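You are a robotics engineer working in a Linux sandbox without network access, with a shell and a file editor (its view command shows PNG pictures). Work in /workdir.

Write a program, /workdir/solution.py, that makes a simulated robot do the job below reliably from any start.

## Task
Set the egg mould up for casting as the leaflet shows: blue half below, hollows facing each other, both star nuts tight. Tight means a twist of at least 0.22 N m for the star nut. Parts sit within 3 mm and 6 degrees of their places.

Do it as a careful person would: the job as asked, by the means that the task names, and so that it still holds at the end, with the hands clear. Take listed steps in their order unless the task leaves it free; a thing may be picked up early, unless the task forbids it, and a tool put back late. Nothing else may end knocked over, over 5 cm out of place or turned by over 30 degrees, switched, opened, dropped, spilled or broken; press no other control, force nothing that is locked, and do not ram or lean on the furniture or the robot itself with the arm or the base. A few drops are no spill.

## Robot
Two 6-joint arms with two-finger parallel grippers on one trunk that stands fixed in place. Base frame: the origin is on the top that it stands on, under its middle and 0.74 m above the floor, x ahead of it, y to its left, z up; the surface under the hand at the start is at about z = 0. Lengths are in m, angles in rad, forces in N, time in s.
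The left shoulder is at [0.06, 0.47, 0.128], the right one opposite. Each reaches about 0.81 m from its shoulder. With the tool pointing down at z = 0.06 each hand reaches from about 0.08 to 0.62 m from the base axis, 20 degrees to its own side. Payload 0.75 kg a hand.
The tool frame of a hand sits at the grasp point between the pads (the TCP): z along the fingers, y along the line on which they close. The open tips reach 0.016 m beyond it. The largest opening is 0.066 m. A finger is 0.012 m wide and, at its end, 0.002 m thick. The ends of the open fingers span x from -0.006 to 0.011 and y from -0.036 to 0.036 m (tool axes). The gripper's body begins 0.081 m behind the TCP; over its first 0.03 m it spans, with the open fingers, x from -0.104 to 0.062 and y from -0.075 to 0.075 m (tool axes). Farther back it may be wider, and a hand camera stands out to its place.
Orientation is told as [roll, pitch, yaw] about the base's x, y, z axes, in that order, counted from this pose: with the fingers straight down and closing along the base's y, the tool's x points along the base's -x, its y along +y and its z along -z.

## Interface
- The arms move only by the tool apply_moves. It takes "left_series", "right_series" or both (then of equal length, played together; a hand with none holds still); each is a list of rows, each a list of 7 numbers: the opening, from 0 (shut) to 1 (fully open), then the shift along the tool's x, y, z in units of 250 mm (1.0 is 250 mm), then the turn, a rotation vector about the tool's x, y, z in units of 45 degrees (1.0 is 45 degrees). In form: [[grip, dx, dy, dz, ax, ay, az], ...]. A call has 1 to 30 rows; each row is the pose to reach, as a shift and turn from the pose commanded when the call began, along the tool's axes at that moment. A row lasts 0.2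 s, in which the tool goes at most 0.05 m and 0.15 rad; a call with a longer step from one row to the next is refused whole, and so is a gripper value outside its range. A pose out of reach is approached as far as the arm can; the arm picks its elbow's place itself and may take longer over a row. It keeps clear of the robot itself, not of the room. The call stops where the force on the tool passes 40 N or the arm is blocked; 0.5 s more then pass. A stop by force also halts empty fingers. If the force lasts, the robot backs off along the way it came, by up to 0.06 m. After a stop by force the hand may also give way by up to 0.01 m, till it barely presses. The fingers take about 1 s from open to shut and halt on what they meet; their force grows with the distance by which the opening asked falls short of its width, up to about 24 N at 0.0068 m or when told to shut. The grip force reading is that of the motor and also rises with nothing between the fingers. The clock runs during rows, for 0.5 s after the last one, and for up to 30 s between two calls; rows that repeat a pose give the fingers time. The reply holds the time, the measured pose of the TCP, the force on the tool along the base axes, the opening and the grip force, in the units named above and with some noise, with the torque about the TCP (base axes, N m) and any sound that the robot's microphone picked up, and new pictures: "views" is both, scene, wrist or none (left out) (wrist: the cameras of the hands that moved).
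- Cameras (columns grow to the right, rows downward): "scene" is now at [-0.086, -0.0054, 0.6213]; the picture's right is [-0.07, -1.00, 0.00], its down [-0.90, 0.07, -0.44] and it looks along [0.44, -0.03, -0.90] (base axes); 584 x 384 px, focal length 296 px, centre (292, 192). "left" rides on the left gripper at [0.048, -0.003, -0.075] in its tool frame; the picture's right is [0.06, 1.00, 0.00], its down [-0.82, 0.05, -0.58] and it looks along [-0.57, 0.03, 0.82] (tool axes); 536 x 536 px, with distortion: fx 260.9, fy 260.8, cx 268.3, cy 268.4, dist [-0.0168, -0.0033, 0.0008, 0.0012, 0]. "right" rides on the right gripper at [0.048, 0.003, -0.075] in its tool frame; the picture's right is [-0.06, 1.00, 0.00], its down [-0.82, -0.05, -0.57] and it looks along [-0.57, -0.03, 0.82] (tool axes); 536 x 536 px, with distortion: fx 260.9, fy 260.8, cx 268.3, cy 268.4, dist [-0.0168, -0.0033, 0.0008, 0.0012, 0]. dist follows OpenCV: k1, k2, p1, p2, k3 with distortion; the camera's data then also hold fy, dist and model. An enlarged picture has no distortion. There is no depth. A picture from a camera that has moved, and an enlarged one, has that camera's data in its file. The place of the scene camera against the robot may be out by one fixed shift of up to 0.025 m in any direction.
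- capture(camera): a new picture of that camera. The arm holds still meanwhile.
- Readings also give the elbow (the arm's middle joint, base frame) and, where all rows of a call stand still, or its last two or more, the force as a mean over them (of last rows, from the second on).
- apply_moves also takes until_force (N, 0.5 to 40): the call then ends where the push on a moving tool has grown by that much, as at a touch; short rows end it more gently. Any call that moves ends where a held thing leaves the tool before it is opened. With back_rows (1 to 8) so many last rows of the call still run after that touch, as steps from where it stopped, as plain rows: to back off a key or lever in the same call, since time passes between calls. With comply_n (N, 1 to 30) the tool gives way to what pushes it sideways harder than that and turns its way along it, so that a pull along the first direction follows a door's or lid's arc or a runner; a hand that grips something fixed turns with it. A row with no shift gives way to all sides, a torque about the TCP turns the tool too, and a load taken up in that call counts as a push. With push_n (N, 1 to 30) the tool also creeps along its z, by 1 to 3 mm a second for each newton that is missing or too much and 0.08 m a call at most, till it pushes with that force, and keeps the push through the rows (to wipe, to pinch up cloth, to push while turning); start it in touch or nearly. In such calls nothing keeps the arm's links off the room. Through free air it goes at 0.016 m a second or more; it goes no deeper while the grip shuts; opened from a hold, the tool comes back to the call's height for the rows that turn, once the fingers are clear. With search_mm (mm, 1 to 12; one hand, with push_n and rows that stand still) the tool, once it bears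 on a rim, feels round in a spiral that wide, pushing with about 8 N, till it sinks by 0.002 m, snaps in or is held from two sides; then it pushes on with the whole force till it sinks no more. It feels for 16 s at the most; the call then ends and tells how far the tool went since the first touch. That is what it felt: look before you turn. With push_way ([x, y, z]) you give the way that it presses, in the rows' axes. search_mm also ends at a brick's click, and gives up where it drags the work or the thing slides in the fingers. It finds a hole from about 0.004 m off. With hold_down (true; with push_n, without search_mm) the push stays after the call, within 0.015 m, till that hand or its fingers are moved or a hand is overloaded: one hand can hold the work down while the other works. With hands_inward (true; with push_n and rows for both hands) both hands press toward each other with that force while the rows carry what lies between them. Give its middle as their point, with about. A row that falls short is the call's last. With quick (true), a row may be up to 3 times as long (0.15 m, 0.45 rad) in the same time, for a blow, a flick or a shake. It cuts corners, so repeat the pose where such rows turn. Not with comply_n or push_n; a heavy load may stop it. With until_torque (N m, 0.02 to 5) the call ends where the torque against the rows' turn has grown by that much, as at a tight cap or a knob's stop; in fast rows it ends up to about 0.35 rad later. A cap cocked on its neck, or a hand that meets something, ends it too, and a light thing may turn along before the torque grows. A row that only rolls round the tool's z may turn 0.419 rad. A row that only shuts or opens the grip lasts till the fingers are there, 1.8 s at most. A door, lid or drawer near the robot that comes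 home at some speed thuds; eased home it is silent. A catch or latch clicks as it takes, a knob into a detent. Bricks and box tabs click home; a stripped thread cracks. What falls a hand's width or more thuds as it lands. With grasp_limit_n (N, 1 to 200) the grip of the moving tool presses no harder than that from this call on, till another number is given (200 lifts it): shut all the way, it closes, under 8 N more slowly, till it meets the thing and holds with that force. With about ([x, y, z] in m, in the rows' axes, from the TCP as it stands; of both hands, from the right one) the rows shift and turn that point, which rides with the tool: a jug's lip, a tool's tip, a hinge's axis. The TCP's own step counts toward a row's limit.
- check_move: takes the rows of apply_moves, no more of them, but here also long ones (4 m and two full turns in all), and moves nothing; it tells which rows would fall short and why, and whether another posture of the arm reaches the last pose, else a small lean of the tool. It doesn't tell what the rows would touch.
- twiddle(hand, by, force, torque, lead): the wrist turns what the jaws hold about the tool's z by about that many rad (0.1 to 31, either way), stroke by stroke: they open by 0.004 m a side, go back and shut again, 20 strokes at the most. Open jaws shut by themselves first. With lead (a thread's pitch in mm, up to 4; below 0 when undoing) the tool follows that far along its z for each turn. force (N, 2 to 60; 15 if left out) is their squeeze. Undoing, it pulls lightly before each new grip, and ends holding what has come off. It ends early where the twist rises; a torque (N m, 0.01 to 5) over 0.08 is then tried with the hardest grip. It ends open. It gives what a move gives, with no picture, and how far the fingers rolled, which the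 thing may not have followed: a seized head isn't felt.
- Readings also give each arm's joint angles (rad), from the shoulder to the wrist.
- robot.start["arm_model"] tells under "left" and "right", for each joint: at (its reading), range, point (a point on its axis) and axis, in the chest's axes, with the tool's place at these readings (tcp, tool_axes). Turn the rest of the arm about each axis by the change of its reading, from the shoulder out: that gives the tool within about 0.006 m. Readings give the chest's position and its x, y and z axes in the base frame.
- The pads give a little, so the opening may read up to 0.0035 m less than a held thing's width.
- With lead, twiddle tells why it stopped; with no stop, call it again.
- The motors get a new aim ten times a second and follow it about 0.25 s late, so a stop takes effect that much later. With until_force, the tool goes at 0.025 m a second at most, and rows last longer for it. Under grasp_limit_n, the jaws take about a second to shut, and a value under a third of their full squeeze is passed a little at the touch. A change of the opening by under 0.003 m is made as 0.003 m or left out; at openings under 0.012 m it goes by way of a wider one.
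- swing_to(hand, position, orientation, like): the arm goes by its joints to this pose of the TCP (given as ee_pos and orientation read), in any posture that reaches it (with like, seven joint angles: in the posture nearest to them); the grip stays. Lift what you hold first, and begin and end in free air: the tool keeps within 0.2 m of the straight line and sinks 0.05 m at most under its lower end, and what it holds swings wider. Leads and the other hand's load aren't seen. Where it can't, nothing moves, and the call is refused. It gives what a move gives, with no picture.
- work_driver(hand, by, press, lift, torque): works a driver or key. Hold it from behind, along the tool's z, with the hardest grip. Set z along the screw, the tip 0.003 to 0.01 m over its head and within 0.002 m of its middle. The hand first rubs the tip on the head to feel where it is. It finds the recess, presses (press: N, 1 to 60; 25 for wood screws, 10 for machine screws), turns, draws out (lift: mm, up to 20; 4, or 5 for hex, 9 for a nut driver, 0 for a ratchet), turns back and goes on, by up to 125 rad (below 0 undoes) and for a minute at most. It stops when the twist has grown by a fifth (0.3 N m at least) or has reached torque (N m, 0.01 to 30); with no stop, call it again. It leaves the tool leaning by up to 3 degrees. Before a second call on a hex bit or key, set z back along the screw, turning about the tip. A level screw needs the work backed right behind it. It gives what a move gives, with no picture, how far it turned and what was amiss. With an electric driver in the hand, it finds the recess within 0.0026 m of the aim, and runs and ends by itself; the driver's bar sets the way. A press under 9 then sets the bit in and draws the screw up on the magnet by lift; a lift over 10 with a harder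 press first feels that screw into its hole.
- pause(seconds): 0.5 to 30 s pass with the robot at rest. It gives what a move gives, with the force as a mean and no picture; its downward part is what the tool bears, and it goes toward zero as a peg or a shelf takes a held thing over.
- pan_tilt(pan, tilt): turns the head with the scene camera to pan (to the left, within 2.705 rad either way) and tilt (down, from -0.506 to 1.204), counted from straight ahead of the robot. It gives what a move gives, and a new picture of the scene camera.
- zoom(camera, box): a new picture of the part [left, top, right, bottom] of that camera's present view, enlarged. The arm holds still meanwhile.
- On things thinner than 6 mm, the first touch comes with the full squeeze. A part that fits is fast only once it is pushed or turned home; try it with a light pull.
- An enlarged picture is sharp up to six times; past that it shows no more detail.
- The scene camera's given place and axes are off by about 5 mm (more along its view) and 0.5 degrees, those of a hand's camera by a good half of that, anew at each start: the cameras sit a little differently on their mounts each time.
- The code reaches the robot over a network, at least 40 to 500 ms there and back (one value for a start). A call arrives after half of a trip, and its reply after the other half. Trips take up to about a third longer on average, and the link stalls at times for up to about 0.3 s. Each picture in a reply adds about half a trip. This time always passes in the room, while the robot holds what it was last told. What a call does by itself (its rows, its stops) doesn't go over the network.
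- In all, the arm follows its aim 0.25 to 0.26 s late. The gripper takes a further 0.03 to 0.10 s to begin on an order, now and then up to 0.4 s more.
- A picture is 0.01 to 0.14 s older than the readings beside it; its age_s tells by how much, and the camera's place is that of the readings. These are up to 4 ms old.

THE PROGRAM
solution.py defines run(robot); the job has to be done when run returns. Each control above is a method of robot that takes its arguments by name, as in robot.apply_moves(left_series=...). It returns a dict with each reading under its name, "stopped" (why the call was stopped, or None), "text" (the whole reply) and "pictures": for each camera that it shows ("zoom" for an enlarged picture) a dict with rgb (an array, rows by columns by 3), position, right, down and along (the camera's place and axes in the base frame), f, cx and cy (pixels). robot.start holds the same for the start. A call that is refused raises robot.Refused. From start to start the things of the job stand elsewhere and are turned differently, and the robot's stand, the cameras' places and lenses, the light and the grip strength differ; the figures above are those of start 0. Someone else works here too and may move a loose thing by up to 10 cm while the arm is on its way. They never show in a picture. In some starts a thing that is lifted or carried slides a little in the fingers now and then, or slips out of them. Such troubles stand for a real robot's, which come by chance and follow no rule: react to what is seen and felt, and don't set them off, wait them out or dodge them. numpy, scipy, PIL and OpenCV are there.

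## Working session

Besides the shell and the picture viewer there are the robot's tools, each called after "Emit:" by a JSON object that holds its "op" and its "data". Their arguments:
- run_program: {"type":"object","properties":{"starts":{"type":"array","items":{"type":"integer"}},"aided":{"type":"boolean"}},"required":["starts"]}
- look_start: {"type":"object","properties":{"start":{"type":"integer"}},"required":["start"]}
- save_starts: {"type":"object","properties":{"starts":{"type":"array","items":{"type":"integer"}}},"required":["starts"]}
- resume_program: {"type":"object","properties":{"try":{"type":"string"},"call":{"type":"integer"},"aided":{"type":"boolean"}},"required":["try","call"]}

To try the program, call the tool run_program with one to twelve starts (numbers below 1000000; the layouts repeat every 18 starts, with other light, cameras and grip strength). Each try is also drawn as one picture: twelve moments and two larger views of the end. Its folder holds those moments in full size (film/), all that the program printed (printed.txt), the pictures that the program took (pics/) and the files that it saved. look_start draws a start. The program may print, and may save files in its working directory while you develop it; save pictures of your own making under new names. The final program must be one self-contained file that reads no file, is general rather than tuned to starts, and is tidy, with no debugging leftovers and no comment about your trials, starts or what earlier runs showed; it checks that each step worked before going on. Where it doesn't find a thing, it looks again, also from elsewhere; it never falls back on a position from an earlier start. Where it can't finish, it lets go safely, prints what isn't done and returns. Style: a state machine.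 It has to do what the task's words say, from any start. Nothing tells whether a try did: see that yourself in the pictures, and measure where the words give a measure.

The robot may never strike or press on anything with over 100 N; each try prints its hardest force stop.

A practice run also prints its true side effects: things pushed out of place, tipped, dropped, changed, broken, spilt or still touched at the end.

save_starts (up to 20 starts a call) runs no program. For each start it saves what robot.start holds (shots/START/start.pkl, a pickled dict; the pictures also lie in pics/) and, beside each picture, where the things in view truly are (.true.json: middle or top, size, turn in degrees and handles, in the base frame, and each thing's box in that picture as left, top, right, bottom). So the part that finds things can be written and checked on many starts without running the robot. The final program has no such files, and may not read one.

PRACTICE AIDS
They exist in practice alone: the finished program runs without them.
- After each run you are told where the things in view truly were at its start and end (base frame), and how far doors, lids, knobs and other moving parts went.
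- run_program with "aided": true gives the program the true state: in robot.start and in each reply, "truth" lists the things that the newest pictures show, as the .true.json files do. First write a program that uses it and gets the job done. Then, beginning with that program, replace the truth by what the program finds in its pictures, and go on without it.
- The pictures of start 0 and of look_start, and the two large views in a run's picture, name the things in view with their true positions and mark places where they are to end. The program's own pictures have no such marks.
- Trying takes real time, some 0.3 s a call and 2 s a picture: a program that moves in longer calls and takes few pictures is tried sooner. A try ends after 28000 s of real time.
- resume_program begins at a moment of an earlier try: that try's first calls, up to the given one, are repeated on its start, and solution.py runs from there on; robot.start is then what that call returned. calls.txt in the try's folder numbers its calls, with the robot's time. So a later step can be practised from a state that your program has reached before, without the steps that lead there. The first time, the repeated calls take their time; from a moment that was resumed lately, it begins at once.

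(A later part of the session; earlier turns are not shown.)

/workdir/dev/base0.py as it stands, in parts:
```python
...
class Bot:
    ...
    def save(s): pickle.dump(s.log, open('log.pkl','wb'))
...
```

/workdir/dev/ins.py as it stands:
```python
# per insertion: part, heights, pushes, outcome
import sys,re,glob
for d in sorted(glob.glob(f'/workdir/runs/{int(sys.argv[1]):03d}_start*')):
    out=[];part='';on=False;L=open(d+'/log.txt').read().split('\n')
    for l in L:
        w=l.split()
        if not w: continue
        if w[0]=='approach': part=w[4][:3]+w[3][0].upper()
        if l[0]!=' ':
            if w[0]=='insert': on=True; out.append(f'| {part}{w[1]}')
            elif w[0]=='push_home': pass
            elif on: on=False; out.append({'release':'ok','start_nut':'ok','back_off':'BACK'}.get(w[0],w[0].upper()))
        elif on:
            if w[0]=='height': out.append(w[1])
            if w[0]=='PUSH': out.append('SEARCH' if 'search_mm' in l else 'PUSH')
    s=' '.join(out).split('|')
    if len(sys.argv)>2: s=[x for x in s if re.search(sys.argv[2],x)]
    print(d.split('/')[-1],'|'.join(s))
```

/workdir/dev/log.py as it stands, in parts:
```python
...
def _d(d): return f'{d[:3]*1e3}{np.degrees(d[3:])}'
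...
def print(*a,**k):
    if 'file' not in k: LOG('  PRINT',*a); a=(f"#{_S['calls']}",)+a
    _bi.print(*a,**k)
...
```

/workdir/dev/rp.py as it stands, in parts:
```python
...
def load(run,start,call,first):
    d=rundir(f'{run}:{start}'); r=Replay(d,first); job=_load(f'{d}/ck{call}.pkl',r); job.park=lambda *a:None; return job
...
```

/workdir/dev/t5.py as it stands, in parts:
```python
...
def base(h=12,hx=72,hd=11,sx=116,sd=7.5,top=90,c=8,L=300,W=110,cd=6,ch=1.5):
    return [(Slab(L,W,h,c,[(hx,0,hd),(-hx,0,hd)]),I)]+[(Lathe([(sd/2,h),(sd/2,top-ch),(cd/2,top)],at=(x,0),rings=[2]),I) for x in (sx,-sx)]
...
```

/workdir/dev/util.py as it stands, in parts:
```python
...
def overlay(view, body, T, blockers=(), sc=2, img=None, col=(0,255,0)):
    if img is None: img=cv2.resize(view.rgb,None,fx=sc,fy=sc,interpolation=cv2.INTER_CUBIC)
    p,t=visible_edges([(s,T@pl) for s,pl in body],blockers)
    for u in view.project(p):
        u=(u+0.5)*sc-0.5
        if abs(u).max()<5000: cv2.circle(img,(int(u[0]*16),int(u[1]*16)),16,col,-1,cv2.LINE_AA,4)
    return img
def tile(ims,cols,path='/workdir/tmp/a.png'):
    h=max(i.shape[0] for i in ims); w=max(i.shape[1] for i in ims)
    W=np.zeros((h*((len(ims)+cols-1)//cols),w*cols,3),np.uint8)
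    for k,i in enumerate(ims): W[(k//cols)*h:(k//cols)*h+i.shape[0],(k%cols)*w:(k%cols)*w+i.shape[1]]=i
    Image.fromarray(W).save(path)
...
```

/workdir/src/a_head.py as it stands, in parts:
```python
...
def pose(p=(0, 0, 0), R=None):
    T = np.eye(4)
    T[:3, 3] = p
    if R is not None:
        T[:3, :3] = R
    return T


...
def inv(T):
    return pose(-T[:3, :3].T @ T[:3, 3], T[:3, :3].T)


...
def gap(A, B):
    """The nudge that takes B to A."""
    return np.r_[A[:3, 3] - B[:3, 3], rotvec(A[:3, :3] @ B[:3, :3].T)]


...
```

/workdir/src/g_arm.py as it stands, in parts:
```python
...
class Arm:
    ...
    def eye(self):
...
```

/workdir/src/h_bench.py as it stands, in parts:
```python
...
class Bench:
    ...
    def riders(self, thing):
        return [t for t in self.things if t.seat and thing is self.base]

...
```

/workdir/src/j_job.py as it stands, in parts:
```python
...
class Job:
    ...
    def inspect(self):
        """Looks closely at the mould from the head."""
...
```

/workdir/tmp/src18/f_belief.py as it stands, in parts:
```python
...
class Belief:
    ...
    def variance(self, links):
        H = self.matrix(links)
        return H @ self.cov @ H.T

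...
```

```bash
cd /workdir && grep -B40 -A40 "PRINT the clamp plate is not in its" runs/020_start135/log.txt | grep -v "^    v[0-9]* \(star\|spacer\|guide\|pin block\|spout\|core\)" | sed 's/  */ /g; s/\[ /[/g' | cut -c1-130; python3 dev/ins.py 20 | cut -c1-900
```

```text
 v67 jacket ok s0.64 n41 u1.2 [0.3 -0.3 0.9][-0.0 -0.1 -0.1]
 v67 pink half ok s0.99 n21 u1.9 [0.9 0.3 0.5][-0.0 0.0 0.0]
align #223 t338
 line [40.7 -2.3 -10.0][-0.4 0.0 0.3] left [-1.1 1.7 -1.8][0.0 -0.1 0.3]
 line [-1.1 1.7 -1.8][0.0 -0.1 0.3] left [-1.2 0.2 -1.8][-0.3 0.3 0.1]
 line [-1.2 0.2 -1.8][-0.3 0.3 0.1] left [0.4 0.6 -0.4][0.0 -0.2 0.1]
 line [0.4 0.6 -0.4][0.0 -0.2 0.1] left [-1.2 -1.4 -0.7][-0.4 0.3 0.2]
 v68 held clamp plate ok s0.88 n150 u0.3 [-0.1 -0.0 0.1][0.1 -0.0 -0.0]
 anchor False 7 [0.0 0.0 0.0][0.0 0.0 0.0]
 line [-1.2 -1.4 -5.6][-0.5 0.3 0.1] left [-0.4 0.8 1.1][0.4 -0.2 0.0]
 line [-0.4 0.8 1.1][0.4 -0.2 0.0] left [-0.6 -0.1 2.5][-0.0 0.0 0.2]
 line [-0.6 -0.1 2.5][-0.0 0.0 0.2] left [-0.7 -0.1 0.6][0.1 0.0 -0.2]
 line [-0.7 -0.1 0.6][0.1 0.0 -0.2] left [1.3 0.4 0.6][0.3 -0.1 -0.2]
 v70 held clamp plate ok s0.85 n150 u0.8 [-0.0 0.1 -0.2][0.0 0.2 0.1]
 anchor False 7 [0.0 0.0 0.0][0.0 0.0 0.0]
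 line [1.4 0.3 -0.5][0.4 -0.1 -0.2] left [-0.4 0.1 0.1][0.1 0.1 0.1]
 v72 held clamp plate ok s0.87 n151 u0.6 [-0.0 -0.1 0.2][0.0 -0.1 -0.1]
 anchor False 7 [0.0 0.0 0.0][0.0 0.0 0.0]
insert #235 t353
 line [-0.5 0.2 -11.8][-0.0 0.1 0.0] left [0.0 -0.8 -1.5][-0.0 -0.1 0.3] press
 height 27.6
push_home #236 t355
 line [0.0 -0.8 -15.9][-0.0 -0.1 0.3] left [-0.3 -0.8 -0.7][-0.0 -0.2 0.4] press
 height 12.4
push_home #237 t356
 line [-0.3 -0.8 -19.3][-0.0 -0.2 0.4] left [-0.7 -1.3 -7.0][-0.4 -0.1 0.4] press
 height 0.9
release #238 t358
 fingers 64 -> 64.1 moved [0.4 -0.1 0.1][-0.1 -0.2 0.0]
withdraw #240 t361
 line [0.0 0.0 35.0][0.0 0.0 0.0] left [0.1 -0.2 -1.1][-0.2 0.1 -0.1]
 v74 base ok s0.91 n110 u1.2 [-0.1 0.9 0.3][0.0 0.2 -0.2]
 v74 clamp plate ok s0.85 n152 u1.0 [-0.4 -0.5 0.7][-0.1 0.1 0.0]
 v74 jacket ok s0.91 n59 u2.1 [0.0 0.1 0.9][-0.5 0.0 -0.3]
 v74 pink half ok s0.46 n28 u1.3 [-0.7 0.2 0.1][0.0 -0.1 0.0]
inspect #242 t363
 JUMP from s0.91
 v75 clamp plate ok s0.91 n258 u1.0 [-4.0 0.1 -0.9][-0.1 0.1 -0.1]
 v75 jacket ok s0.73 n116 u1.4 [-0.7 -0.2 -0.5][0.0 0.2 0.0]
 v75 jacket ok s0.72 n48 u4.1 [-2.5 0.8 -0.5][0.0 -0.1 0.0]
 PRINT the clamp plate is not in its place
approach #245 t369 right clamp plate seat lean 10 [270.0 -16.1 67.7]
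 v76 base ok s0.92 n112 u1.1 [-0.1 0.4 -0.7][0.0 -0.1 0.1]
 v76 clamp plate ok s0.83 n155 u1.6 [2.3 -0.3 1.6][-0.1 0.1 0.0]
 v76 jacket ok s0.93 n59 u1.7 [-0.1 -0.3 -0.6][-0.4 -0.0 -0.1]
 v76 pink half ok s0.54 n23 u4.1 [-2.2 0.4 0.3][-0.0 -0.1 -0.2]
descend #248 t375
 line [4.2 -1.1 -20.9][-0.1 -0.0 0.2] left [-0.0 -1.0 -0.3][0.0 -0.0 0.1]
 v77 base ok s0.90 n107 u1.2 [0.6 -0.1 -0.4][0.0 0.1 -0.0]
 v77 clamp plate ok s0.83 n153 u0.8 [0.1 -0.5 0.8][0.1 0.0 -0.1]
 v77 jacket ok s0.87 n59 u2.6 [-0.4 -0.3 1.6][-0.3 0.0 -0.0]
 v77 pink half ok s0.51 n20 u1.7 [0.1 0.1 -0.9][-0.2 0.0 0.2]
 line [0.6 -1.4 -24.0][0.1 0.0 -0.0] left [-0.1 -0.3 0.6][0.1 -0.1 -0.1]
 v78 base ok s0.90 n95 u1.3 [0.3 0.3 -0.4][0.1 0.2 -0.1]
 v78 clamp plate ok s0.87 n153 u0.8 [-0.0 -0.6 0.5][-0.0 0.0 -0.1]
 v78 jacket ok s0.93 n30 u0.9 [-0.2 0.2 0.2][0.1 -0.1 -0.1]
 v78 pink half ok s0.69 n20 u1.5 [0.2 -0.1 -0.9][-0.1 0.0 0.0]
grasp #252 t380
 fingers 0 -> 49.0 moved [0.2 -0.2 0.4][0.0 0.0 0.0]
 line [0.0 0.0 45.0][0.0 0.0 0.0] left [0.8 0.9 -0.6][0.1 -0.0 -0.2]
 v79 held clamp plate ok s0.89 n151 u0.5 [0.2 -0.0 -0.5][-0.1 -0.0 0.4]
 anchor False 7 [0.0 0.0 0.0][0.0 0.0 0.0]
carry_over #255 t386
sight #257 t388
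 line [-40.3 0.1 -0.6][0.1 0.1 -0.1] left [0.4 0.2 0.6][0.1 -0.0 0.1]
 v81 held clamp plate ok s0.90 n153 u0.2 [0.1 0.0 -0.1][-0.1 -0.0 0.0]
 v81 base ok s0.86 n36 u1.0 [0.1 -0.3 -0.6][-0.1 0.0 0.2]
 v81 jacket ok s0.75 n31 u0.8 [-0.1 -0.2 0.6][-0.1 -0.2 -0.1]
 v81 pink half ok s0.98 n20 u1.6 [0.3 0.3 0.4][-0.1 -0.0 0.3]
align #259 t390
 line [40.5 0.2 -9.4][-0.1 0.2 0.5] left [-0.8 0.8 -0.8][-0.0 -0.0 0.1]
 line [-0.8 0.8 -0.8][-0.0 -0.0 0.1] left [-0.4 0.3 -0.2][-0.1 -0.0 0.3]
 line [-0.4 0.3 -0.2][-0.1 -0.0 0.3] left [-0.0 0.3 -0.4][0.0 -0.1 0.0]
 v82 held clamp plate ok s0.91 n152 u0.1 [-0.0 -0.0 -0.1][-0.0 0.0 -0.0]
 anchor False 7 [0.0 0.0 0.0][0.0 0.0 0.0]
 line [-0.1 0.3 -5.4][0.0 -0.2 -0.0] left [0.0 0.5 1.7][0.2 -0.2 0.1]
 line [0.0 0.5 1.7][0.2 -0.2 0.1] left [-0.9 -0.9 0.9][-0.1 0.2 -0.1]
 line [-0.9 -0.9 0.9][-0.1 0.2 -0.1] left [0.2 0.3 0.7][0.2 -0.1 -0.1]
 v84 held clamp plate ok s0.89 n152 u0.2 [-0.0 -0.0 0.0][-0.0 -0.0 -0.0]
 anchor False 7 [0.0 0.0 0.0][0.0 0.0 0.0]
020_start126 | guiR#31 3.8 -0.4 ok | guiR#60 4.3 -0.4 ok | bluL#110 31.1 16.9 3.2 1.6 ok | pinL#141 10.0 0.8 ok | jacR#173 36.6 21.1 5.5 1.1 ok | jacL#212 18.0 12.3 SEARCH 5.9 4.2 SEARCH 1.9 ok | claR#249 35.7 SEARCH 3.8 2.1 ok | spaR#282 17.0 4.8 -2.3 ok | spaL#314 24.3 SEARCH -1.0 3.2 SEARCH -0.9 ok | staL#345 8.1 ok | staR#384 7.7 ok | corR#529 22.2 6.4 -1.3 ok | corL#587 26.0 BACK | corL#594 25.7 BACK | corL#604 34.1 BACK | corL#614 24.6 22.9 SEARCH 20.7 BACK | corL#637 33.0 BACK | corL#684 22.5 11.9 SEARCH -2.0 -2.2 ok | corL#756 23.9 9.4 -0.9 ok | spoR#790 8.1 -1.1 ok | spoR#817 8.9 -1.4 ok
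020_start129 | guiR#31 3.9 -0.1 ok | guiR#64 5.8 0.0 ok | bluL#102 30.7 13.6 2.5 1.9 ok | pinL#138 10.8 1.2 ok | jacR#183 38.8 23.6 9.0 1.1 ok | jacL#233 15.2 4.9 2.2 ok | claL#268 35.8 SEARCH 16.5 13.2 SEARCH 14.6 BACK | claL#300 37.1 SEARCH 34.6 BACK | claL#317 27.6 12.9 2.0 ok | spaR#348 16.4 4.3 -2.1 ok | spaR#381 24.5 SEARCH 0.7 1.4 ok | staL#420 8.3 ok | staR#448 7.9 ok | corR#663 23.9 10.0 5.7 SEARCH 5.1 BACK | corR#674 34.8 BACK | corR#682 33.4 BACK | corR#693 23.3 7.5 5.8 SEARCH 5.7 BACK | corR#708 34.4 BACK | corR#762 22.6 7.9 6.3 SEARCH 6.1 BACK | corR#777 22.7 7.6 6.4 SEARCH 6.6 BACK | corR#787 24.6 9.0 5.3 SEARCH 5.4 BACK | corR#800 22.2 7.0 5.7 SEARCH 6.2 BACK | corR#827 28.6 BACK | corL#878 21.4 11.9 SEARCH 0.3 1.9 ok | corL#934 21.8 6.8 -0.8 ok | corL#998 22.8 6.7 4.3 SEARCH 4.4 BACK | corL#1014 22.4 8.0 6.3 SEARCH 5.9 BACK | corL#1044 35.0 BACK | corL#1069 33.1 BACK | co
020_start130 | guiR#27 4.1 -0.8 ok | guiR#59 4.9 -0.2 ok | bluL#107 31.2 15.1 2.3 1.2 ok | pinL#153 10.2 1.5 ok | jacR#217 37.4 22.1 6.3 1.0 ok | jacL#260 15.2 5.1 0.6 ok | claR#293 30.0 SEARCH 13.1 12.5 SEARCH 10.5 BACK | claR#322 27.0 11.9 1.0 ok | spaL#360 15.8 1.9 -3.3 ok | spaR#388 16.7 3.6 -2.2 ok | staL#418 8.1 ok | staR#447 16.0 SEARCH 8.7 ok | corL#603 23.4 9.6 -1.0 ok | corL#657 27.8 BACK | corL#665 20.4 5.8 0.4 ok | spoR#700 8.2 -0.5 ok | spoR#728 9.3 -0.8 ok
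020_start135 | guiR#27 3.6 -2.6 ok | guiR#54 3.7 -2.5 ok | bluL#81 32.5 16.7 3.1 0.6 ok | pinL#112 10.3 1.1 ok | jacR#153 35.1 19.4 3.5 0.7 ok | jacL#199 15.4 3.5 0.4 ok | claR#235 27.6 12.4 0.9 ok | claR#267 26.7 10.9 0.6 ok | spaL#299 16.5 3.2 -3.3 ok | spaR#326 16.3 3.2 -2.7 ok | staR#383 7.9 ok | staL#411 7.7 ok
```

```bash
cd /workdir && python3 - <<'E'
exec(open('/workdir/dev/util.py').read())
a=[cv2.imread(f'runs/020_start{s}/v{k:03d}.jpg')[...,::-1] for s,k in ((130,75),(130,76),(135,67))]
b=cv2.imread('runs/020_start135/v075.jpg')[...,::-1]; print(b.shape)
a=[cv2.resize(x[100:800],None,fx=.7,fy=.7,interpolation=cv2.INTER_AREA) for x in a]
tile(a+[cv2.resize(b,None,fx=750/b.shape[1],fy=750/b.shape[1],interpolation=cv2.INTER_CUBIC)],2)
E
```

```text
(384, 584, 3)
```

View /workdir/tmp/a.png

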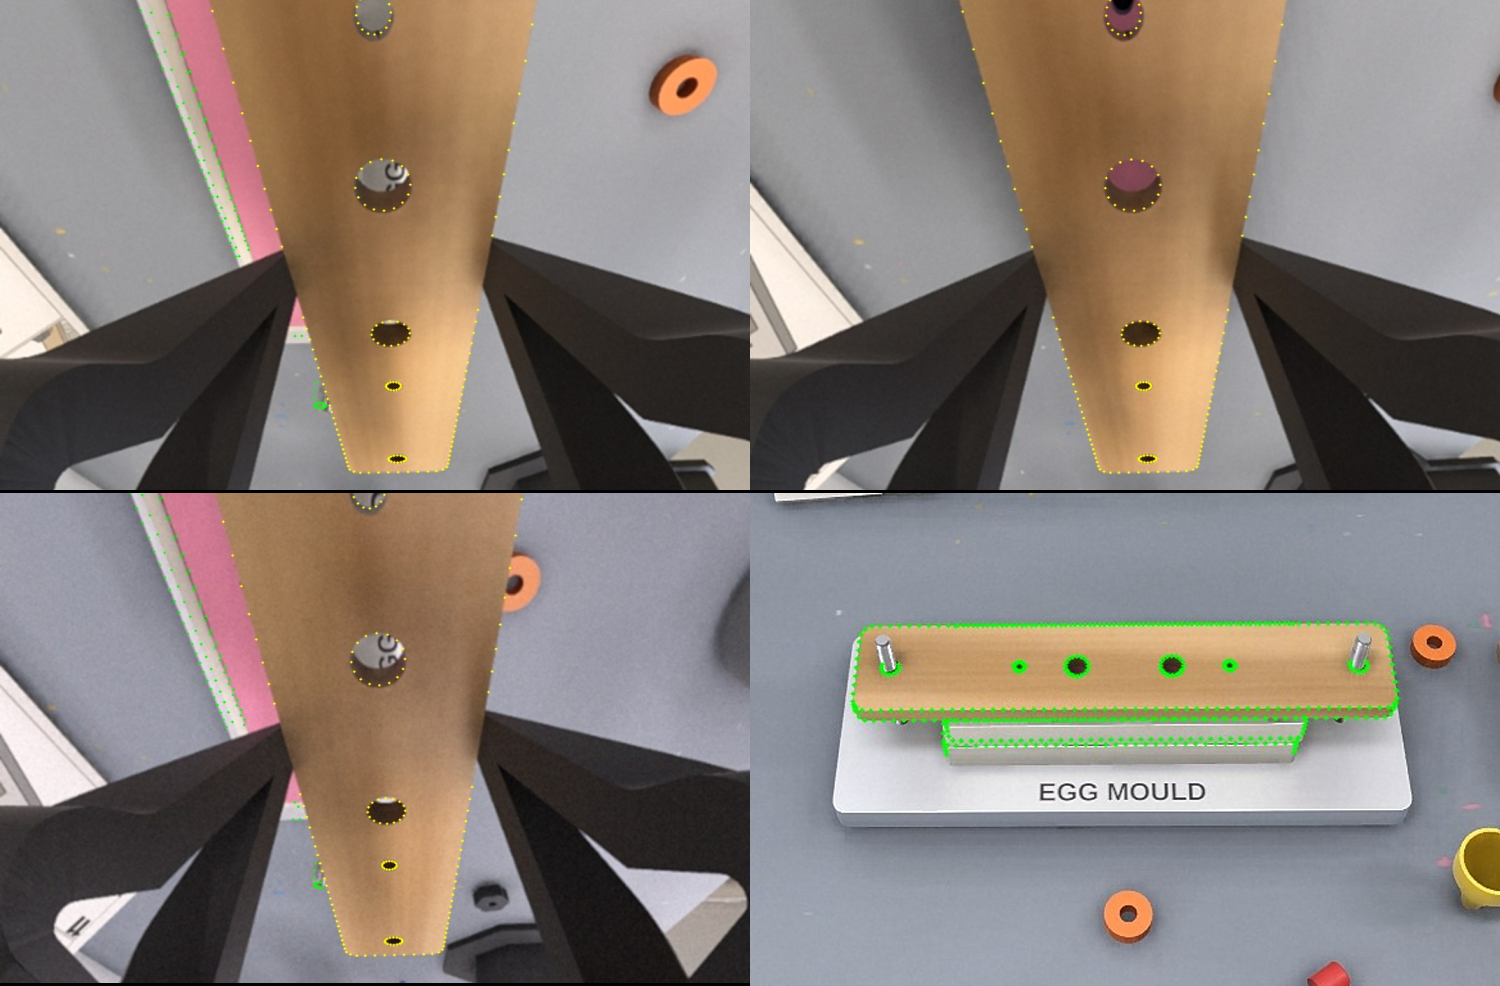

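```bash
cd /workdir && cat dev/rp.py dev/t31.py; cat src/c_fit.py; ls runs/020_start135/pics | grep -n scene | tail -20 | tr '\n' ' '
```

```text
# offline replay of head pictures: helpers
import os; os.chdir('/workdir/tmp')
exec(open('/workdir/dev/util.py').read()); exec(load_src()); exec(open('/workdir/dev/log.py').read())
def LOG(*a):
    if VERB: _bi.print(*[re.sub(r'  +',' ',str(x)).replace('[ ','[') for x in a])
import re; VERB=True; print=_bi.print
class Replay:
    class Refused(Exception): pass
    def __init__(s,d,first): s.d=d; s.P=[p for p in sorted(glob.glob(d+'/pics/*.png'),key=lambda p:int(p.split('/')[-1].split('_')[0])) if int(p.split('/')[-1].split('_')[0])>=first]
    def nxt(s,name):
        while not s.P[0].endswith(name+'.png'): s.P.pop(0)
        s.last=s.P.pop(0); return {'pictures':{name:loadpic(s.last)}}
    def pan_tilt(s,**k): return s.nxt('scene')
    def zoom(s,**k): return s.nxt('zoom')
    def capture(s,camera): return s.nxt(camera)
def picno(d,call):
    """first picture number at or after a call: counted through calls.txt"""
    L=open(d+'/log.txt').read().split('\n')
    return None
def load(run,start,call,first):
    d=rundir(f'{run}:{start}'); r=Replay(d,first); job=_load(f'{d}/ck{call}.pkl',r); job.park=lambda *a:None; return job
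_save=lambda job:None
exec(open('/workdir/dev/rp.py').read())
run,start,call,first=map(int,sys.argv[1:5])
job=load(run,start,call,first); b=job.bench
job.aside=np.zeros(3); b.mirages=[]
t0=time.time(); VERB=False
_sp=Plan.spots
def sp(s,kind,rest,*a):
    _S["plan"]=s
    r=list(_sp(s,kind,rest,*a)); print('  spots',kind.name,f'{rest[2,2]:.2f}',' '.join(f'{x[0]:.2f}@{x[1]*1e3:.0f},{x[2]*1e3:.0f}' for x in r)); return r
Plan.spots=sp
_l2=Bench.locate
def l2(s,eye,t,g):
    global VERB; VERB=True; r=_l2(s,eye,t,g); VERB=False; return r
Bench.locate=l2
job.survey(); print('time',time.time()-t0)
if len(sys.argv)>5:
    kind=[k for k in Bench.STOCK if k.name.startswith(sys.argv[5])][0]
    thing=[t for t in b.all(kind) if not t.seat][-1]; thing.found=False
    plan=_S['plan']; eye=plan.eye; res=[]
    for T,cov,c in list(b.guesses(plan,kind,False))+list(b.guesses(plan,kind,True))+[(T,cov,.8) for T,cov in thing.hints]:
        b.suppose(eye,thing,T,cov); f=b.fit(eye,thing); res.append((c*f.support*f.count/(f.count+10)*(1-.02*f.surprise**2),c,f,T))
    res.sort(key=lambda r:-r[0]); ims=[]
    for sc,c,f,T in res[:4]:
        P=eye.place()@f.pose
        print(f'{sc:.2f} c{c:.2f} s{f.support:.2f} n{f.count} u{f.surprise:.1f}',carry(T,kind.middle)*1e3,'->',carry(P,kind.middle)*1e3,'axis',P[:3,2 if not kind.folds else 0].round(2).tolist())
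        u=eye.view.project(carry(f.pose,kind.middle)).astype(int); r=int(max(60,kind.radius*1400)); k=max(1,200//r)
        im=overlay(eye.view,kind.body,f.pose,f.blockers,k); ims.append(cv2.resize(im[k*max(0,u[1]-r):k*(u[1]+r),k*max(0,u[0]-r):k*(u[0]+r)],(400,400)))
    tile(ims,4)

# ---------------------------------------------------------------- pictures and edge fitting

class View:
    """A picture with its lens. Points are given in the camera's axes: right, down, along."""

    def __init__(self, picture):
        self.rgb = np.asarray(picture["rgb"])[..., :3]
        self.f = np.array([picture["f"], picture.get("fy") or picture["f"]], float)
        self.centre = np.array([picture["cx"], picture["cy"]]) - 0.5
        self.dist = np.array(picture.get("dist", np.zeros(5)), float)
        axes = np.array([picture["right"], picture["down"], picture["along"]], float).T
        self.given = pose(picture["position"], Rotation.from_matrix(axes).as_matrix())
        self.size = np.array(self.rgb.shape[1::-1])
        self.smooth = cv2.GaussianBlur(self.rgb.astype(np.float32), (0, 0), 0.9)
        self.fields = {}

    def project(self, points):
        points = np.asarray(points)
        xy = np.clip(points[..., :2] / np.maximum(points[..., 2:], 1e-4), -2, 2)
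        x, y = xy[..., 0], xy[..., 1]
        k1, k2, p1, p2, k3 = self.dist
        r2 = np.minimum(x * x + y * y, 3)
        radial = 1 + r2 * (k1 + r2 * (k2 + r2 * k3))
        bent = np.stack([x * radial + 2 * p1 * x * y + p2 * (r2 + 2 * x * x),
                         y * radial + 2 * p2 * x * y + p1 * (r2 + 2 * y * y)], -1)
        return bent * self.f + self.centre

    def rays(self, pixels):
        plain = (np.asarray(pixels, float).reshape(-1, 1, 2) - self.centre) / self.f
        xy = cv2.undistortPoints(plain, np.eye(3), self.dist).reshape(-1, 2)
        return np.c_[xy, np.ones(len(xy))]

    def within(self, pixels, border):
        return ((pixels > border) & (pixels < self.size - 1 - border)).all(-1)

    def field(self, blur):
        """Thin edges as (cos, sin) of twice their direction, blurred so that a clear line peaks at 1."""
        if None not in self.fields:
            soft = cv2.GaussianBlur(self.smooth, (0, 0), 0.9)
            gx, gy = (cv2.Sobel(soft, cv2.CV_32F, *order) / 8 for order in ((1, 0), (0, 1)))
            c, s = (gx * gx - gy * gy).mean(2), 2 * (gx * gy).mean(2)
            power = np.hypot(c, s) + 1e-6
            angle = np.arctan2(s, c) / 2
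            x, y = np.meshgrid(*(np.arange(n, dtype=np.float32) for n in self.size))
            dx, dy = np.cos(angle), np.sin(angle)
            ridge = ((power >= cv2.remap(power, x + dx, y + dy, cv2.INTER_LINEAR))
                     & (power >= cv2.remap(power, x - dx, y - dy, cv2.INTER_LINEAR)))
            self.faint = max(1.0, 3.5 * np.sqrt(np.median(power)))
            weight = ridge / (power + self.faint ** 2)
            self.fields[None] = np.dstack([c * weight, s * weight]).astype(np.float32)
        if blur not in self.fields:
            step = max(1, blur // 2)
            small = cv2.resize(self.fields[None], None, fx=1 / step, fy=1 / step, interpolation=cv2.INTER_AREA)
            self.fields[blur] = cv2.GaussianBlur(small, (0, 0), blur / step) * blur * 2.5, step
        return self.fields[blur]

    def edges_near(self, pixels, normals, reach):
        """Offset (px) and clearness (0 to 1) of the likeliest edge along each normal."""
        self.field(1)
        steps = np.arange(-np.ceil(reach) - 2, np.ceil(reach) + 2.1, 0.5)
        line = pixels[:, None] + normals[:, None] * steps[:, None]
        side = (normals[:, ::-1] * (-1, 1))[:, None]
        colour = sum(sample(self.smooth, line + side * k) for k in (-1.5, 0, 1.5)) / 3
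        slope = np.sqrt(np.square(colour[:, 2:] - colour[:, :-2]).mean(2))
        before, here, after = slope[:, :-2], slope[:, 1:-1], slope[:, 2:]
        steps = steps[2:-2]
        clear = here ** 2 / (here ** 2 + (1.5 * self.faint) ** 2) * ((here >= before) & (here > after))
        best = (clear * here ** 0.3 * np.exp(-(steps / reach) ** 2)).argmax(1)
        a, b, c = (m[np.arange(len(best)), best] for m in (before, here, after))
        fine = np.clip(0.5 * (a - c) / np.minimum(a - 2 * b + c, -1e-6), -0.5, 0.5) * 0.5
        return steps[best] + fine, clear[np.arange(len(best)), best]


def sample(image, pixels):
    pixels = pixels.astype(np.float32)
    return cv2.remap(image, pixels[..., 0], pixels[..., 1], cv2.INTER_LINEAR, borderMode=cv2.BORDER_REPLICATE)


def visible_edges(body, blockers):
    """Edge points and tangents of a body, a list of (solid, pose), seen from the origin past the blockers."""
    points, tangents = [], []
    for solid, T in body:
        p, t = solid.edges(np.linalg.inv(T)[:3, 3])
        points.append(carry(T, p))
        tangents.append(t @ T[:3, :3].T)
    points, tangents = np.vstack(points), np.vstack(tangents)
    for solid, T, margin in [(s, T, -0.15 * MM) for s, T in body] + list(blockers):
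        back = np.linalg.inv(T)
        keep = ~hidden(solid, carry(back, points), back[:3, 3], margin)
        points, tangents = points[keep], tangents[keep]
    return points, tangents


class Trace:
    """The edge points of a body that one view shows, and how a nudge of the body moves them in it."""

    def __init__(self, view, points, tangents, origin, border=4):
        pixels = view.project(points)
        keep = np.flatnonzero(view.within(pixels, border) & (points[:, 2] > 0.01))
        keep = keep[np.sort(np.unique(pixels[keep] // 2.5 @ (1, 10000), return_index=True)[1])]    # one to a spot
        points, tangents, self.pixels = points[keep], tangents[keep], pixels[keep]
        along = unit(view.project(points + tangents * 1e-4) - self.pixels)
        self.view, self.points, self.normals = view, points, along[:, ::-1] * (-1, 1)
        self.scale = view.f[0] / points[:, 2]
        moves = [np.broadcast_to(e, points.shape) for e in np.eye(3)] + [np.cross(e, points - origin) for e in np.eye(3)]
        self.flow = np.stack([(view.project(points + m * 1e-5) - self.pixels) / 1e-5 for m in moves], -1)
        self.across = np.einsum("nk,nkd->nd", self.normals, self.flow)

    def scores(self, nudges, blur):
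        """For each nudge, the summed agreement of the moved points with the picture's edges."""
        field, step = self.view.field(int(2 ** np.clip(np.round(np.log2(blur * np.median(self.scale))), 0, 5)))
        pixels = self.pixels + (nudges @ self.flow.reshape(-1, 6).T).reshape(len(nudges), -1, 2)
        nx, ny = self.normals.T
        agreement = (sample(field, (pixels + 0.5) / step - 0.5) * np.c_[nx * nx - ny * ny, 2 * nx * ny]).sum(-1)
        return np.clip(agreement, -0.2, 0.8).sum(1)


class Fit:
    """The pose of a body in the camera's axes, fitted to the edges in pictures taken from one place.

    body: (solid, pose in the body) pairs; blockers: (solid, pose in the camera's axes, margin).
    Results: pose, information (without the prior's), support (the share of edge points found),
    count (of edge points in sight) and surprise (the distance from the guess, in deviations).
    """

    def __init__(self, views, body, guess, prior, blockers=(), search=True):
        self.views, self.body, self.guess, self.blockers = views, body, guess, blockers
        self.prior = prior + spread(*[1e-5] * 3, *[1e-4] * 3)
        self.stiffness = np.linalg.inv(self.prior)
        self.pose, self.information, self.support, self.count, self.surprise = guess, np.zeros((6, 6)), 0.0, 0, 0.0
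        seen = self.outline(guess)
        starts = self.search(seen) if search and self.traces(seen, guess) else [guess]
        results = [r for r in (self.refine(T) for T in starts) if r]
        if results:
            _, self.pose, self.information, self.support, self.count = max(results, key=lambda r: r[0])
            d = gap(self.pose, guess)
            self.surprise = np.sqrt(d @ self.stiffness @ d)

    def evidence(self):
        return self.count * (self.support - 0.4)

    def outline(self, T):
        points, tangents = visible_edges([(s, T @ place) for s, place in self.body], self.blockers)
        return carry(inv(T), points), tangents @ T[:3, :3]

    def traces(self, seen, T, thin=1):
        points, tangents = carry(T, seen[0][::thin]), seen[1][::thin] @ T[:3, :3].T
        return [t for t in (Trace(v, points, tangents, T[:3, 3]) for v in self.views) if len(t.pixels) >= 6]

    def search(self, seen):
        """Annealed random search over the prior; returns a few distinct starting poses."""
        traces = self.traces(seen, self.guess, 1 + len(seen[0]) // 160) or self.traces(seen, self.guess)
        total = sum(len(t.pixels) for t in traces)
        moves = np.vstack([t.across / t.scale[:, None] for t in traces])
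        metric = moves.T @ moves / total
        blur = max(0.4 * np.sqrt(np.trace(metric @ self.prior)), 0.3 * MM)
        finest = max(0.3 * MM, 1.2 / max(np.median(t.scale) for t in traces))
        rng = np.random.default_rng(0)
        cloud = 1.3 * rng.standard_normal((1500, 6)) @ np.linalg.cholesky(self.prior).T
        while True:
            score = sum(t.scores(cloud, blur) for t in traces) / total
            score -= 0.002 * np.einsum("ni,ij,nj->n", cloud, self.stiffness, cloud)
            ranked, leaders = cloud[np.argsort(-score)[:300]], []
            while len(ranked) and len(leaders) < (3 if blur <= finest else 10):
                leaders.append(ranked[0])
                d = ranked - ranked[0]
                ranked = ranked[np.einsum("ni,ij,nj->n", d, metric, d) > (1.5 * blur) ** 2]
            if blur <= finest:
                return [nudge(self.guess, d) for d in leaders]
            local = np.linalg.cholesky(np.linalg.inv(self.stiffness + metric / (0.6 * blur) ** 2))
            cloud = np.vstack([leaders] + [d + rng.standard_normal((500 // (k + 2), 6)) @ local.T
                                           for k, d in enumerate(leaders)])
            blur = max(blur * 0.6, finest)

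    def refine(self, T):
        for k, reach in enumerate((1.5, 1.0, 0.7, 0.5, 0.4, 0.4)):
            if k % 3 == 0:
                seen = self.outline(T)
            rows, offsets, clear, noise = [], [], [], []
            for t in self.traces(seen, T):
                offset, c = t.view.edges_near(t.pixels, t.normals, max(reach * MM * np.median(t.scale), 1 + reach * 1.5))
                rows.append(t.across)
                offsets.append(offset)
                clear.append(c)
                noise.append(np.hypot(0.3, 0.08 * MM * t.scale))
            if not rows:
                return None
            noise, clear = np.concatenate(noise), np.concatenate(clear)
            A, b = np.vstack(rows) / noise[:, None], np.concatenate(offsets) / noise
            share = min(1.0, 25 / len(b))           # neighbouring points share their errors
            d, drift = np.zeros(6), gap(T, self.guess)
            for width in (5, 3, 2, 1.5):
                weight = clear / (1 + ((b - A @ d) / (width * max(1, reach / 0.5))) ** 2) ** 2
                information = (A.T * weight) @ A * share
                d = np.linalg.solve(information + self.stiffness, (A.T * weight) @ b * share - self.stiffness @ drift)
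            T = nudge(T, d)
        found = np.minimum(1, 1.5 * clear) * np.exp(-((b - A @ d) / 3) ** 2)
        lengthwise = np.square(unit(A[:, :3]) @ T[:3, 0])
        support = min(found.mean(), (found @ lengthwise + 2) / (lengthwise.sum() + 2) + 0.15)
        drift = gap(T, self.guess)
        return found.sum() / (len(b) + 15) - 0.002 * drift @ self.stiffness @ drift, T, information, support, len(b)

77:108_scene.json 78:108_scene.png 97:141_scene.json 98:141_scene.png 123:189_scene.json 124:189_scene.png 149:237_scene.json 150:237_scene.png 171:275_scene.json 172:275_scene.png 191:309_scene.json 192:309_scene.png 211:343_scene.json 212:343_scene.png 231:371_scene.json 232:371_scene.png 243:388_scene.json 244:388_scene.png 257:395_scene.json 258:395_scene.png 
```

```bash
cd /workdir && ls runs/020_start135/pics/*scene.png | xargs -n1 basename | tr '\n' ' '; grep -n "^inspect\|^survey" runs/020_start135/log.txt | head -12 | tr '\n' ' '; cat > dev/t42.py <<'E'
exec(open('/workdir/dev/rp.py').read())
run,start,call,first=map(int,sys.argv[1:5])
job=load(run,start,call,first); b=job.bench
def rel():
    for t in b.riders(b.base): print('   ',t.kind.name,_d(gap(inv(b.base.pose)@t.pose,pose(t.seat.offset)))[:22],end='')
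    print()
rel(); print('head sd',np.sqrt(np.diag(b.belief.variance([(b.head,np.eye(6))])))*[1e3,1e3,1e3,57,57,57])
_F=Fit
class Fit(_F):
    def __init__(s,v,body,g,prior,*a,**k):
        super().__init__(v,body,g,prior,*a,**k)
        if len(body)>5: print('anchor fit',s.support,s.count,s.surprise,_d(gap(s.pose,g)),np.sqrt(np.diag(prior))*[1e3,1e3,1e3,57,57,57]); Image.fromarray(overlay(v[0],body,s.pose)).save('/workdir/tmp/a.png')
job.inspect(); rel()
E

```

```text
000_scene.png 003_scene.png 041_scene.png 074_scene.png 108_scene.png 141_scene.png 189_scene.png 237_scene.png 275_scene.png 309_scene.png 343_scene.png 371_scene.png 388_scene.png 395_scene.png 1:survey #0 t0 74:inspect #33 t61 134:inspect #60 t100 193:inspect #89 t140 244:inspect #118 t182 329:inspect #161 t244 412:inspect #206 t310 473:inspect #242 t363 536:inspect #274 t410 603:inspect #306 t466 685:inspect #333 t508 713:survey #350 t537 
```

```bash
cd /workdir && python3 dev/t42.py 20 135 242 275
```

```text
    blue half [0.2 1.2 0.1][   0.0      pink half [-0.2 -0.5  0.2][  -0.    clamp plate [-0.4  0.2 -0.0][0.1 0    jacket [-0.7 -0.7 -0.1][   0.    jacket [ 0.7 -1.2 -0.4][-1.2     guide pin [ 0.8 -0.4  0.5][-0.8     guide pin [ 0.3 -0.5  0.2][ -0.3
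head sd [3.1 3.3 0.8 0.1 0.1 0.2]
inspect #0 t0
anchor fit 0.77537871409299 593 1.1931806475489233 [ 0.6 -0.7  0.5][ 0.3 -0.0  0.1] [2.5 2.4 1.3 0.3 0.3 0.3]
 JUMP from s0.91
 v1 clamp plate ok s0.91 n258 u1.0 [-4.0 0.1 -0.9][-0.1 0.1 -0.1]
 v1 jacket ok s0.73 n116 u1.4 [-0.7 -0.2 -0.5][0.0 0.2 0.0]
 v1 jacket ok s0.72 n48 u4.1 [-2.5 0.8 -0.5][0.0 -0.1 0.0]
    blue half [0.2 1.2 0.1][   0.0      pink half [-0.5 -2.0  0.3][   0.    clamp plate [-0.4  2.7 -1.1][0.1 0    jacket [-1.0 -1.0 -0.0][   0.    jacket [ 1.2  0.2 -0.6][-1.4     guide pin [ 0.8 -0.4  0.5][-0.8     guide pin [ 0.3 -0.5  0.2][ -0.3
```

View /workdir/tmp/a.png

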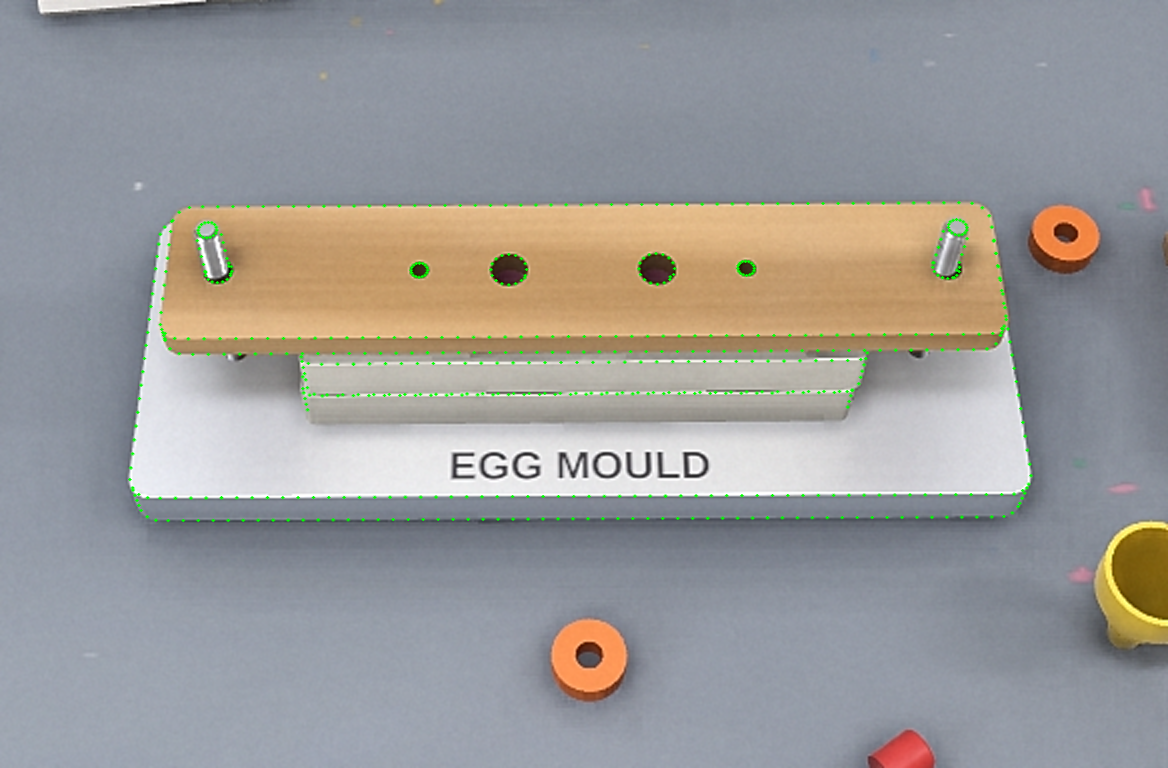

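```bash
cd /workdir && tail -qn1 runs/020*/log.txt; for s in 126 129; do awk '/^approach/{f=($0~"clamp")} f' runs/020_start$s/log.txt | grep -v "^    v[0-9]* \(star\|spacer\|guide\|pin block\|spout\|core\|held\)" | sed -n '/^sight/,/^release/p' | sed 's/  */ /g; s/\[ /[/g; s/_contact.*since the first touch//' | cut -c1-170 | grep -v "anchor False" | head -75; echo; done
```

```text
end 826 1841.7 real 1776
end 1301 2726.7 real 3779
end 738 1577.7 real 1507
end 414 716.8 real 693
sight #239 t410
 line [-38.1 1.1 0.1][0.3 -0.1 -0.1] left [1.3 -0.5 3.8][0.0 -0.2 -0.1]
 anchor True 7 [3.8 0.4 0.9][-0.0 1.0 0.7]
 v66 base ok s0.91 n39 u2.5 [0.0 0.2 -1.3][0.2 -1.0 0.3]
 v66 jacket ok s0.69 n44 u3.2 [1.8 0.4 0.5][0.1 0.3 0.1]
 v66 pink half ok s0.99 n21 u0.6 [0.3 -0.3 0.1][0.0 0.0 -0.0]
align #241 t412
 line [39.5 -0.5 -6.3][0.4 0.7 0.6] left [-1.1 1.5 0.4][0.2 -0.3 0.4]
 line [-1.1 1.5 0.4][0.2 -0.3 0.4] left [-0.4 0.7 0.9][0.1 -0.1 0.1]
 line [-0.4 0.7 0.9][0.1 -0.1 0.1] left [-1.1 -0.2 -0.2][-0.3 0.2 -0.0]
 line [-1.1 -0.2 -0.2][-0.3 0.2 -0.0] left [-1.1 0.6 -0.5][0.2 0.1 0.2]
 line [-1.2 0.3 -5.5][0.2 0.2 0.2] left [0.9 -0.9 0.4][0.0 -0.2 0.0]
 line [0.9 -0.9 0.4][0.0 -0.2 0.0] left [-0.2 0.1 0.1][-0.0 -0.1 -0.2]
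insert #249 t423
 line [-0.1 -0.1 -12.8][-0.0 -0.1 -0.2] left [-1.7 -1.1 -8.3][-0.6 0.3 -0.0] press
 height 35.7
 STOPPED apply_moves stopped in row 2 (right hand): it sank and bears again, or is held from two sides; the commanded pose is now the measured one
 PUSH {'push_n': 10, 'search_mm': 4} {'stopped': 'stopped in row 2 (right hand): it sank and bears again, or is held from two sides; the commanded pose is now the measure
 height 3.8
push_home #251 t432
 line [-1.6 -4.0 -7.5][-1.4 0.2 0.3] left [-0.3 -2.3 -8.0][-0.4 0.0 0.6] press
 height 2.1
release #252 t434

sight #259 t426
 line [-39.5 0.4 -0.3][-0.1 0.1 0.0] left [-1.4 2.3 2.4][-0.1 -0.2 -0.2]
 v69 base ok s0.82 n51 u1.4 [-0.5 0.0 0.7][-0.2 -0.4 -0.1]
 v69 jacket ok s0.81 n48 u1.9 [0.6 -0.8 0.2][-0.2 -0.1 0.2]
 v69 pink half ok s0.86 n53 u2.1 [1.0 0.0 -0.8][0.1 0.2 -0.0]
align #261 t428
 line [38.2 0.6 -6.9][0.1 0.4 0.0] left [-0.8 1.4 -0.0][-0.2 -0.0 -0.1]
 line [-0.8 1.4 -0.0][-0.2 -0.0 -0.1] left [-0.0 -0.6 1.9][-0.0 0.2 -0.2]
 line [-0.0 -0.6 1.9][-0.0 0.2 -0.2] left [0.5 -0.4 0.5][-0.0 0.0 0.0]
 v70 base ok s0.98 n42 u0.5 [0.2 0.1 0.1][0.1 -0.0 -0.1]
 line [0.7 -0.1 -4.6][0.1 0.0 -0.1] left [-0.2 -1.0 1.4][-0.0 -0.1 0.2]
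 line [-0.2 -1.0 1.4][-0.0 -0.1 0.2] left [-0.4 -0.2 -0.2][-0.0 -0.1 0.0]
 v71 base ok s0.98 n42 u0.3 [0.2 -0.0 0.0][0.0 -0.0 -0.0]
insert #268 t438
 line [-0.1 -0.1 -13.2][-0.1 -0.1 -0.0] left [-1.2 2.4 -7.3][1.0 0.5 -0.1] press
 height 35.8
 STOPPED apply_moves stopped in row 2 (left hand): it sank and bears again, or is held from two sides; the commanded pose is now the measured one
 PUSH {'push_n': 10, 'search_mm': 4} {'stopped': 'stopped in row 2 (left hand): it sank and bears again, or is held from two sides; the commanded pose is now the measured
 height 16.5
push_home #270 t450
 line [2.3 -0.2 -10.4][1.2 0.8 -0.7] left [-0.0 0.1 -9.9][-0.1 -0.2 0.5] press
 height 13.2
 PUSH {'push_n': 10, 'search_mm': 4} {'': [-0.0011, 0.0006, -0.0012]}
 height 14.6
back_off #272 t470
 line [0.6 -0.4 42.4][1.2 0.6 -0.4] left [2.8 -5.3 10.2][-3.1 -1.4 0.2]
sight #273 t472
 line [-37.2 -5.4 10.2][-3.1 -1.4 0.2] left [-19.9 -6.6 11.3][-0.6 -0.7 -4.3]
 anchor True 7 [2.6 6.5 1.6][-0.1 -0.5 1.6]
 v72 base ok s0.92 n33 u2.4 [-1.5 1.8 0.3][0.4 -0.0 -0.5]
 v72 jacket ok s0.96 n21 u1.7 [-0.5 0.6 0.9][-0.1 -0.0 -0.2]
align #275 t474
 line [14.5 1.8 2.0][-0.7 -1.0 -6.7] left [1.5 1.2 0.4][-0.3 -0.1 0.5]
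 line [1.5 1.2 0.4][-0.3 -0.1 0.5] left [0.8 1.2 -0.0][-0.2 0.0 0.9]
 line [0.8 1.2 -0.0][-0.2 0.0 0.9] left [0.9 0.7 0.5][-0.0 0.1 0.8]
 line [0.9 0.7 0.5][-0.0 0.1 0.8] left [1.2 0.7 0.2][0.1 -0.0 0.6]
 v73 base ok s0.96 n42 u1.0 [-0.2 0.4 0.1][0.1 -0.0 -0.2]
 line [1.1 1.6 -4.8][0.2 -0.0 0.3] left [0.4 1.3 -3.9][0.2 0.1 0.6]
 line [0.4 1.3 -3.9][0.2 0.1 0.6] left [-0.1 1.2 -3.8][0.3 0.3 0.7]
 line [-0.1 1.2 -3.8][0.3 0.3 0.7] left [-0.1 0.6 -1.2][0.2 0.2 0.3]
 line [-0.1 0.6 -1.2][0.2 0.2 0.3] left [0.4 0.5 -1.3][0.2 0.0 0.0]
 JUMP from s0.29
 v74 base ok s0.98 n60 u1.0 [0.2 -0.0 -0.8][-0.1 -0.1 -0.0]
 line [0.6 3.7 -5.9][-12.8 0.4 -0.2] left [-0.5 0.5 -2.0][0.2 0.5 0.5]
 line [-0.5 0.5 -2.0][0.2 0.5 0.5] left [-0.3 0.5 -2.1][0.3 0.3 0.3]
 line [-0.3 0.5 -2.1][0.3 0.3 0.3] left [0.5 0.5 -1.6][0.2 -0.1 -0.2]
 line [0.5 0.5 -1.6][0.2 -0.1 -0.2] left [0.5 0.6 -2.0][0.2 -0.1 -0.2]
 JUMP from s0.26
 v75 base ok s0.98 n71 u0.7 [0.0 0.0 -0.2][-0.1 0.2 -0.1]
 line [1.1 2.4 -3.7][-10.9 0.5 -0.5] left [-2.9 0.1 -5.8][0.7 0.4 -0.6]
 line [-2.9 0.1 -5.8][0.7 0.4 -0.6] left [-1.5 -0.4 -5.4][0.5 0.1 -0.2]
 line [-1.5 -0.4 -5.4][0.5 0.1 -0.2] left [-2.4 -0.5 -5.1][0.5 0.5 -0.4]
 line [-2.4 -0.5 -5.1][0.5 0.5 -0.4] left [-0.9 -0.5 -3.6][0.3 0.1 -0.2]
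 v76 base ok s0.98 n43 u0.4 [-0.0 0.3 -0.1][0.1 0.0 -0.1]
 line [-1.2 -0.1 -3.1][0.4 -0.0 -0.4] left [-1.0 -0.1 -3.2][0.4 0.1 -0.1]
 line [-1.0 -0.1 -3.2][0.4 0.1 -0.1] left [-1.7 -0.5 -3.1][0.0 0.1 -0.6]
 line [-1.7 -0.5 -3.1][0.0 0.1 -0.6] left [-0.8 0.5 -2.9][0.4 -0.1 -0.2]
 line [-0.8 0.5 -2.9][0.4 -0.1 -0.2] left [-0.5 0.0 -1.6][0.2 0.4 0.0]
 v77 base ok s0.99 n44 u0.2 [-0.1 0.1 -0.0][0.0 0.0 0.1]
insert #300 t511
 line [-0.7 0.2 -13.8][0.2 0.3 0.1] left [-2.0 2.1 -8.5][1.0 0.5 -0.2] press
 height 37.1
 PUSH {'push_n': 10, 'search_mm': 4} {'': [-0.0034, -0.0083, 0.0]}
 height 34.6
back_off #302 t531
 line [1.5 10.4 19.4][-0.0 -0.3 -0.2] left [3.9 -1.5 -8.9][-0.2 -0.3 -0.0]
sight #303 t533
 line [-36.1 -0.0 -8.8][-0.2 -0.3 -0.0] left [-0.4 -1.0 2.1][-0.3 -0.2 0.1]
 v78 base ok s0.87 n86 u1.5 [-0.1 0.5 0.2][-0.2 0.5 -0.1]
 v78 jacket ok s0.85 n26 u2.9 [-1.2 -1.1 0.8][-0.1 0.1 0.1]
 v78 pink half ok s0.81 n49 u2.3 [-0.2 0.4 0.6][-0.4 -0.1 0.3]
align #305 t535
 line [40.2 -2.0 -7.2][-0.1 0.5 0.3] left [-0.2 0.1 -2.1][0.1 0.2 -0.1]
 line [-0.2 0.1 -2.1][0.1 0.2 -0.1] left [0.0 0.3 0.8][-0.1 -0.1 -0.1]
 v79 base ok s0.98 n43 u0.7 [0.3 0.1 -0.3][0.1 -0.0 -0.1]
```

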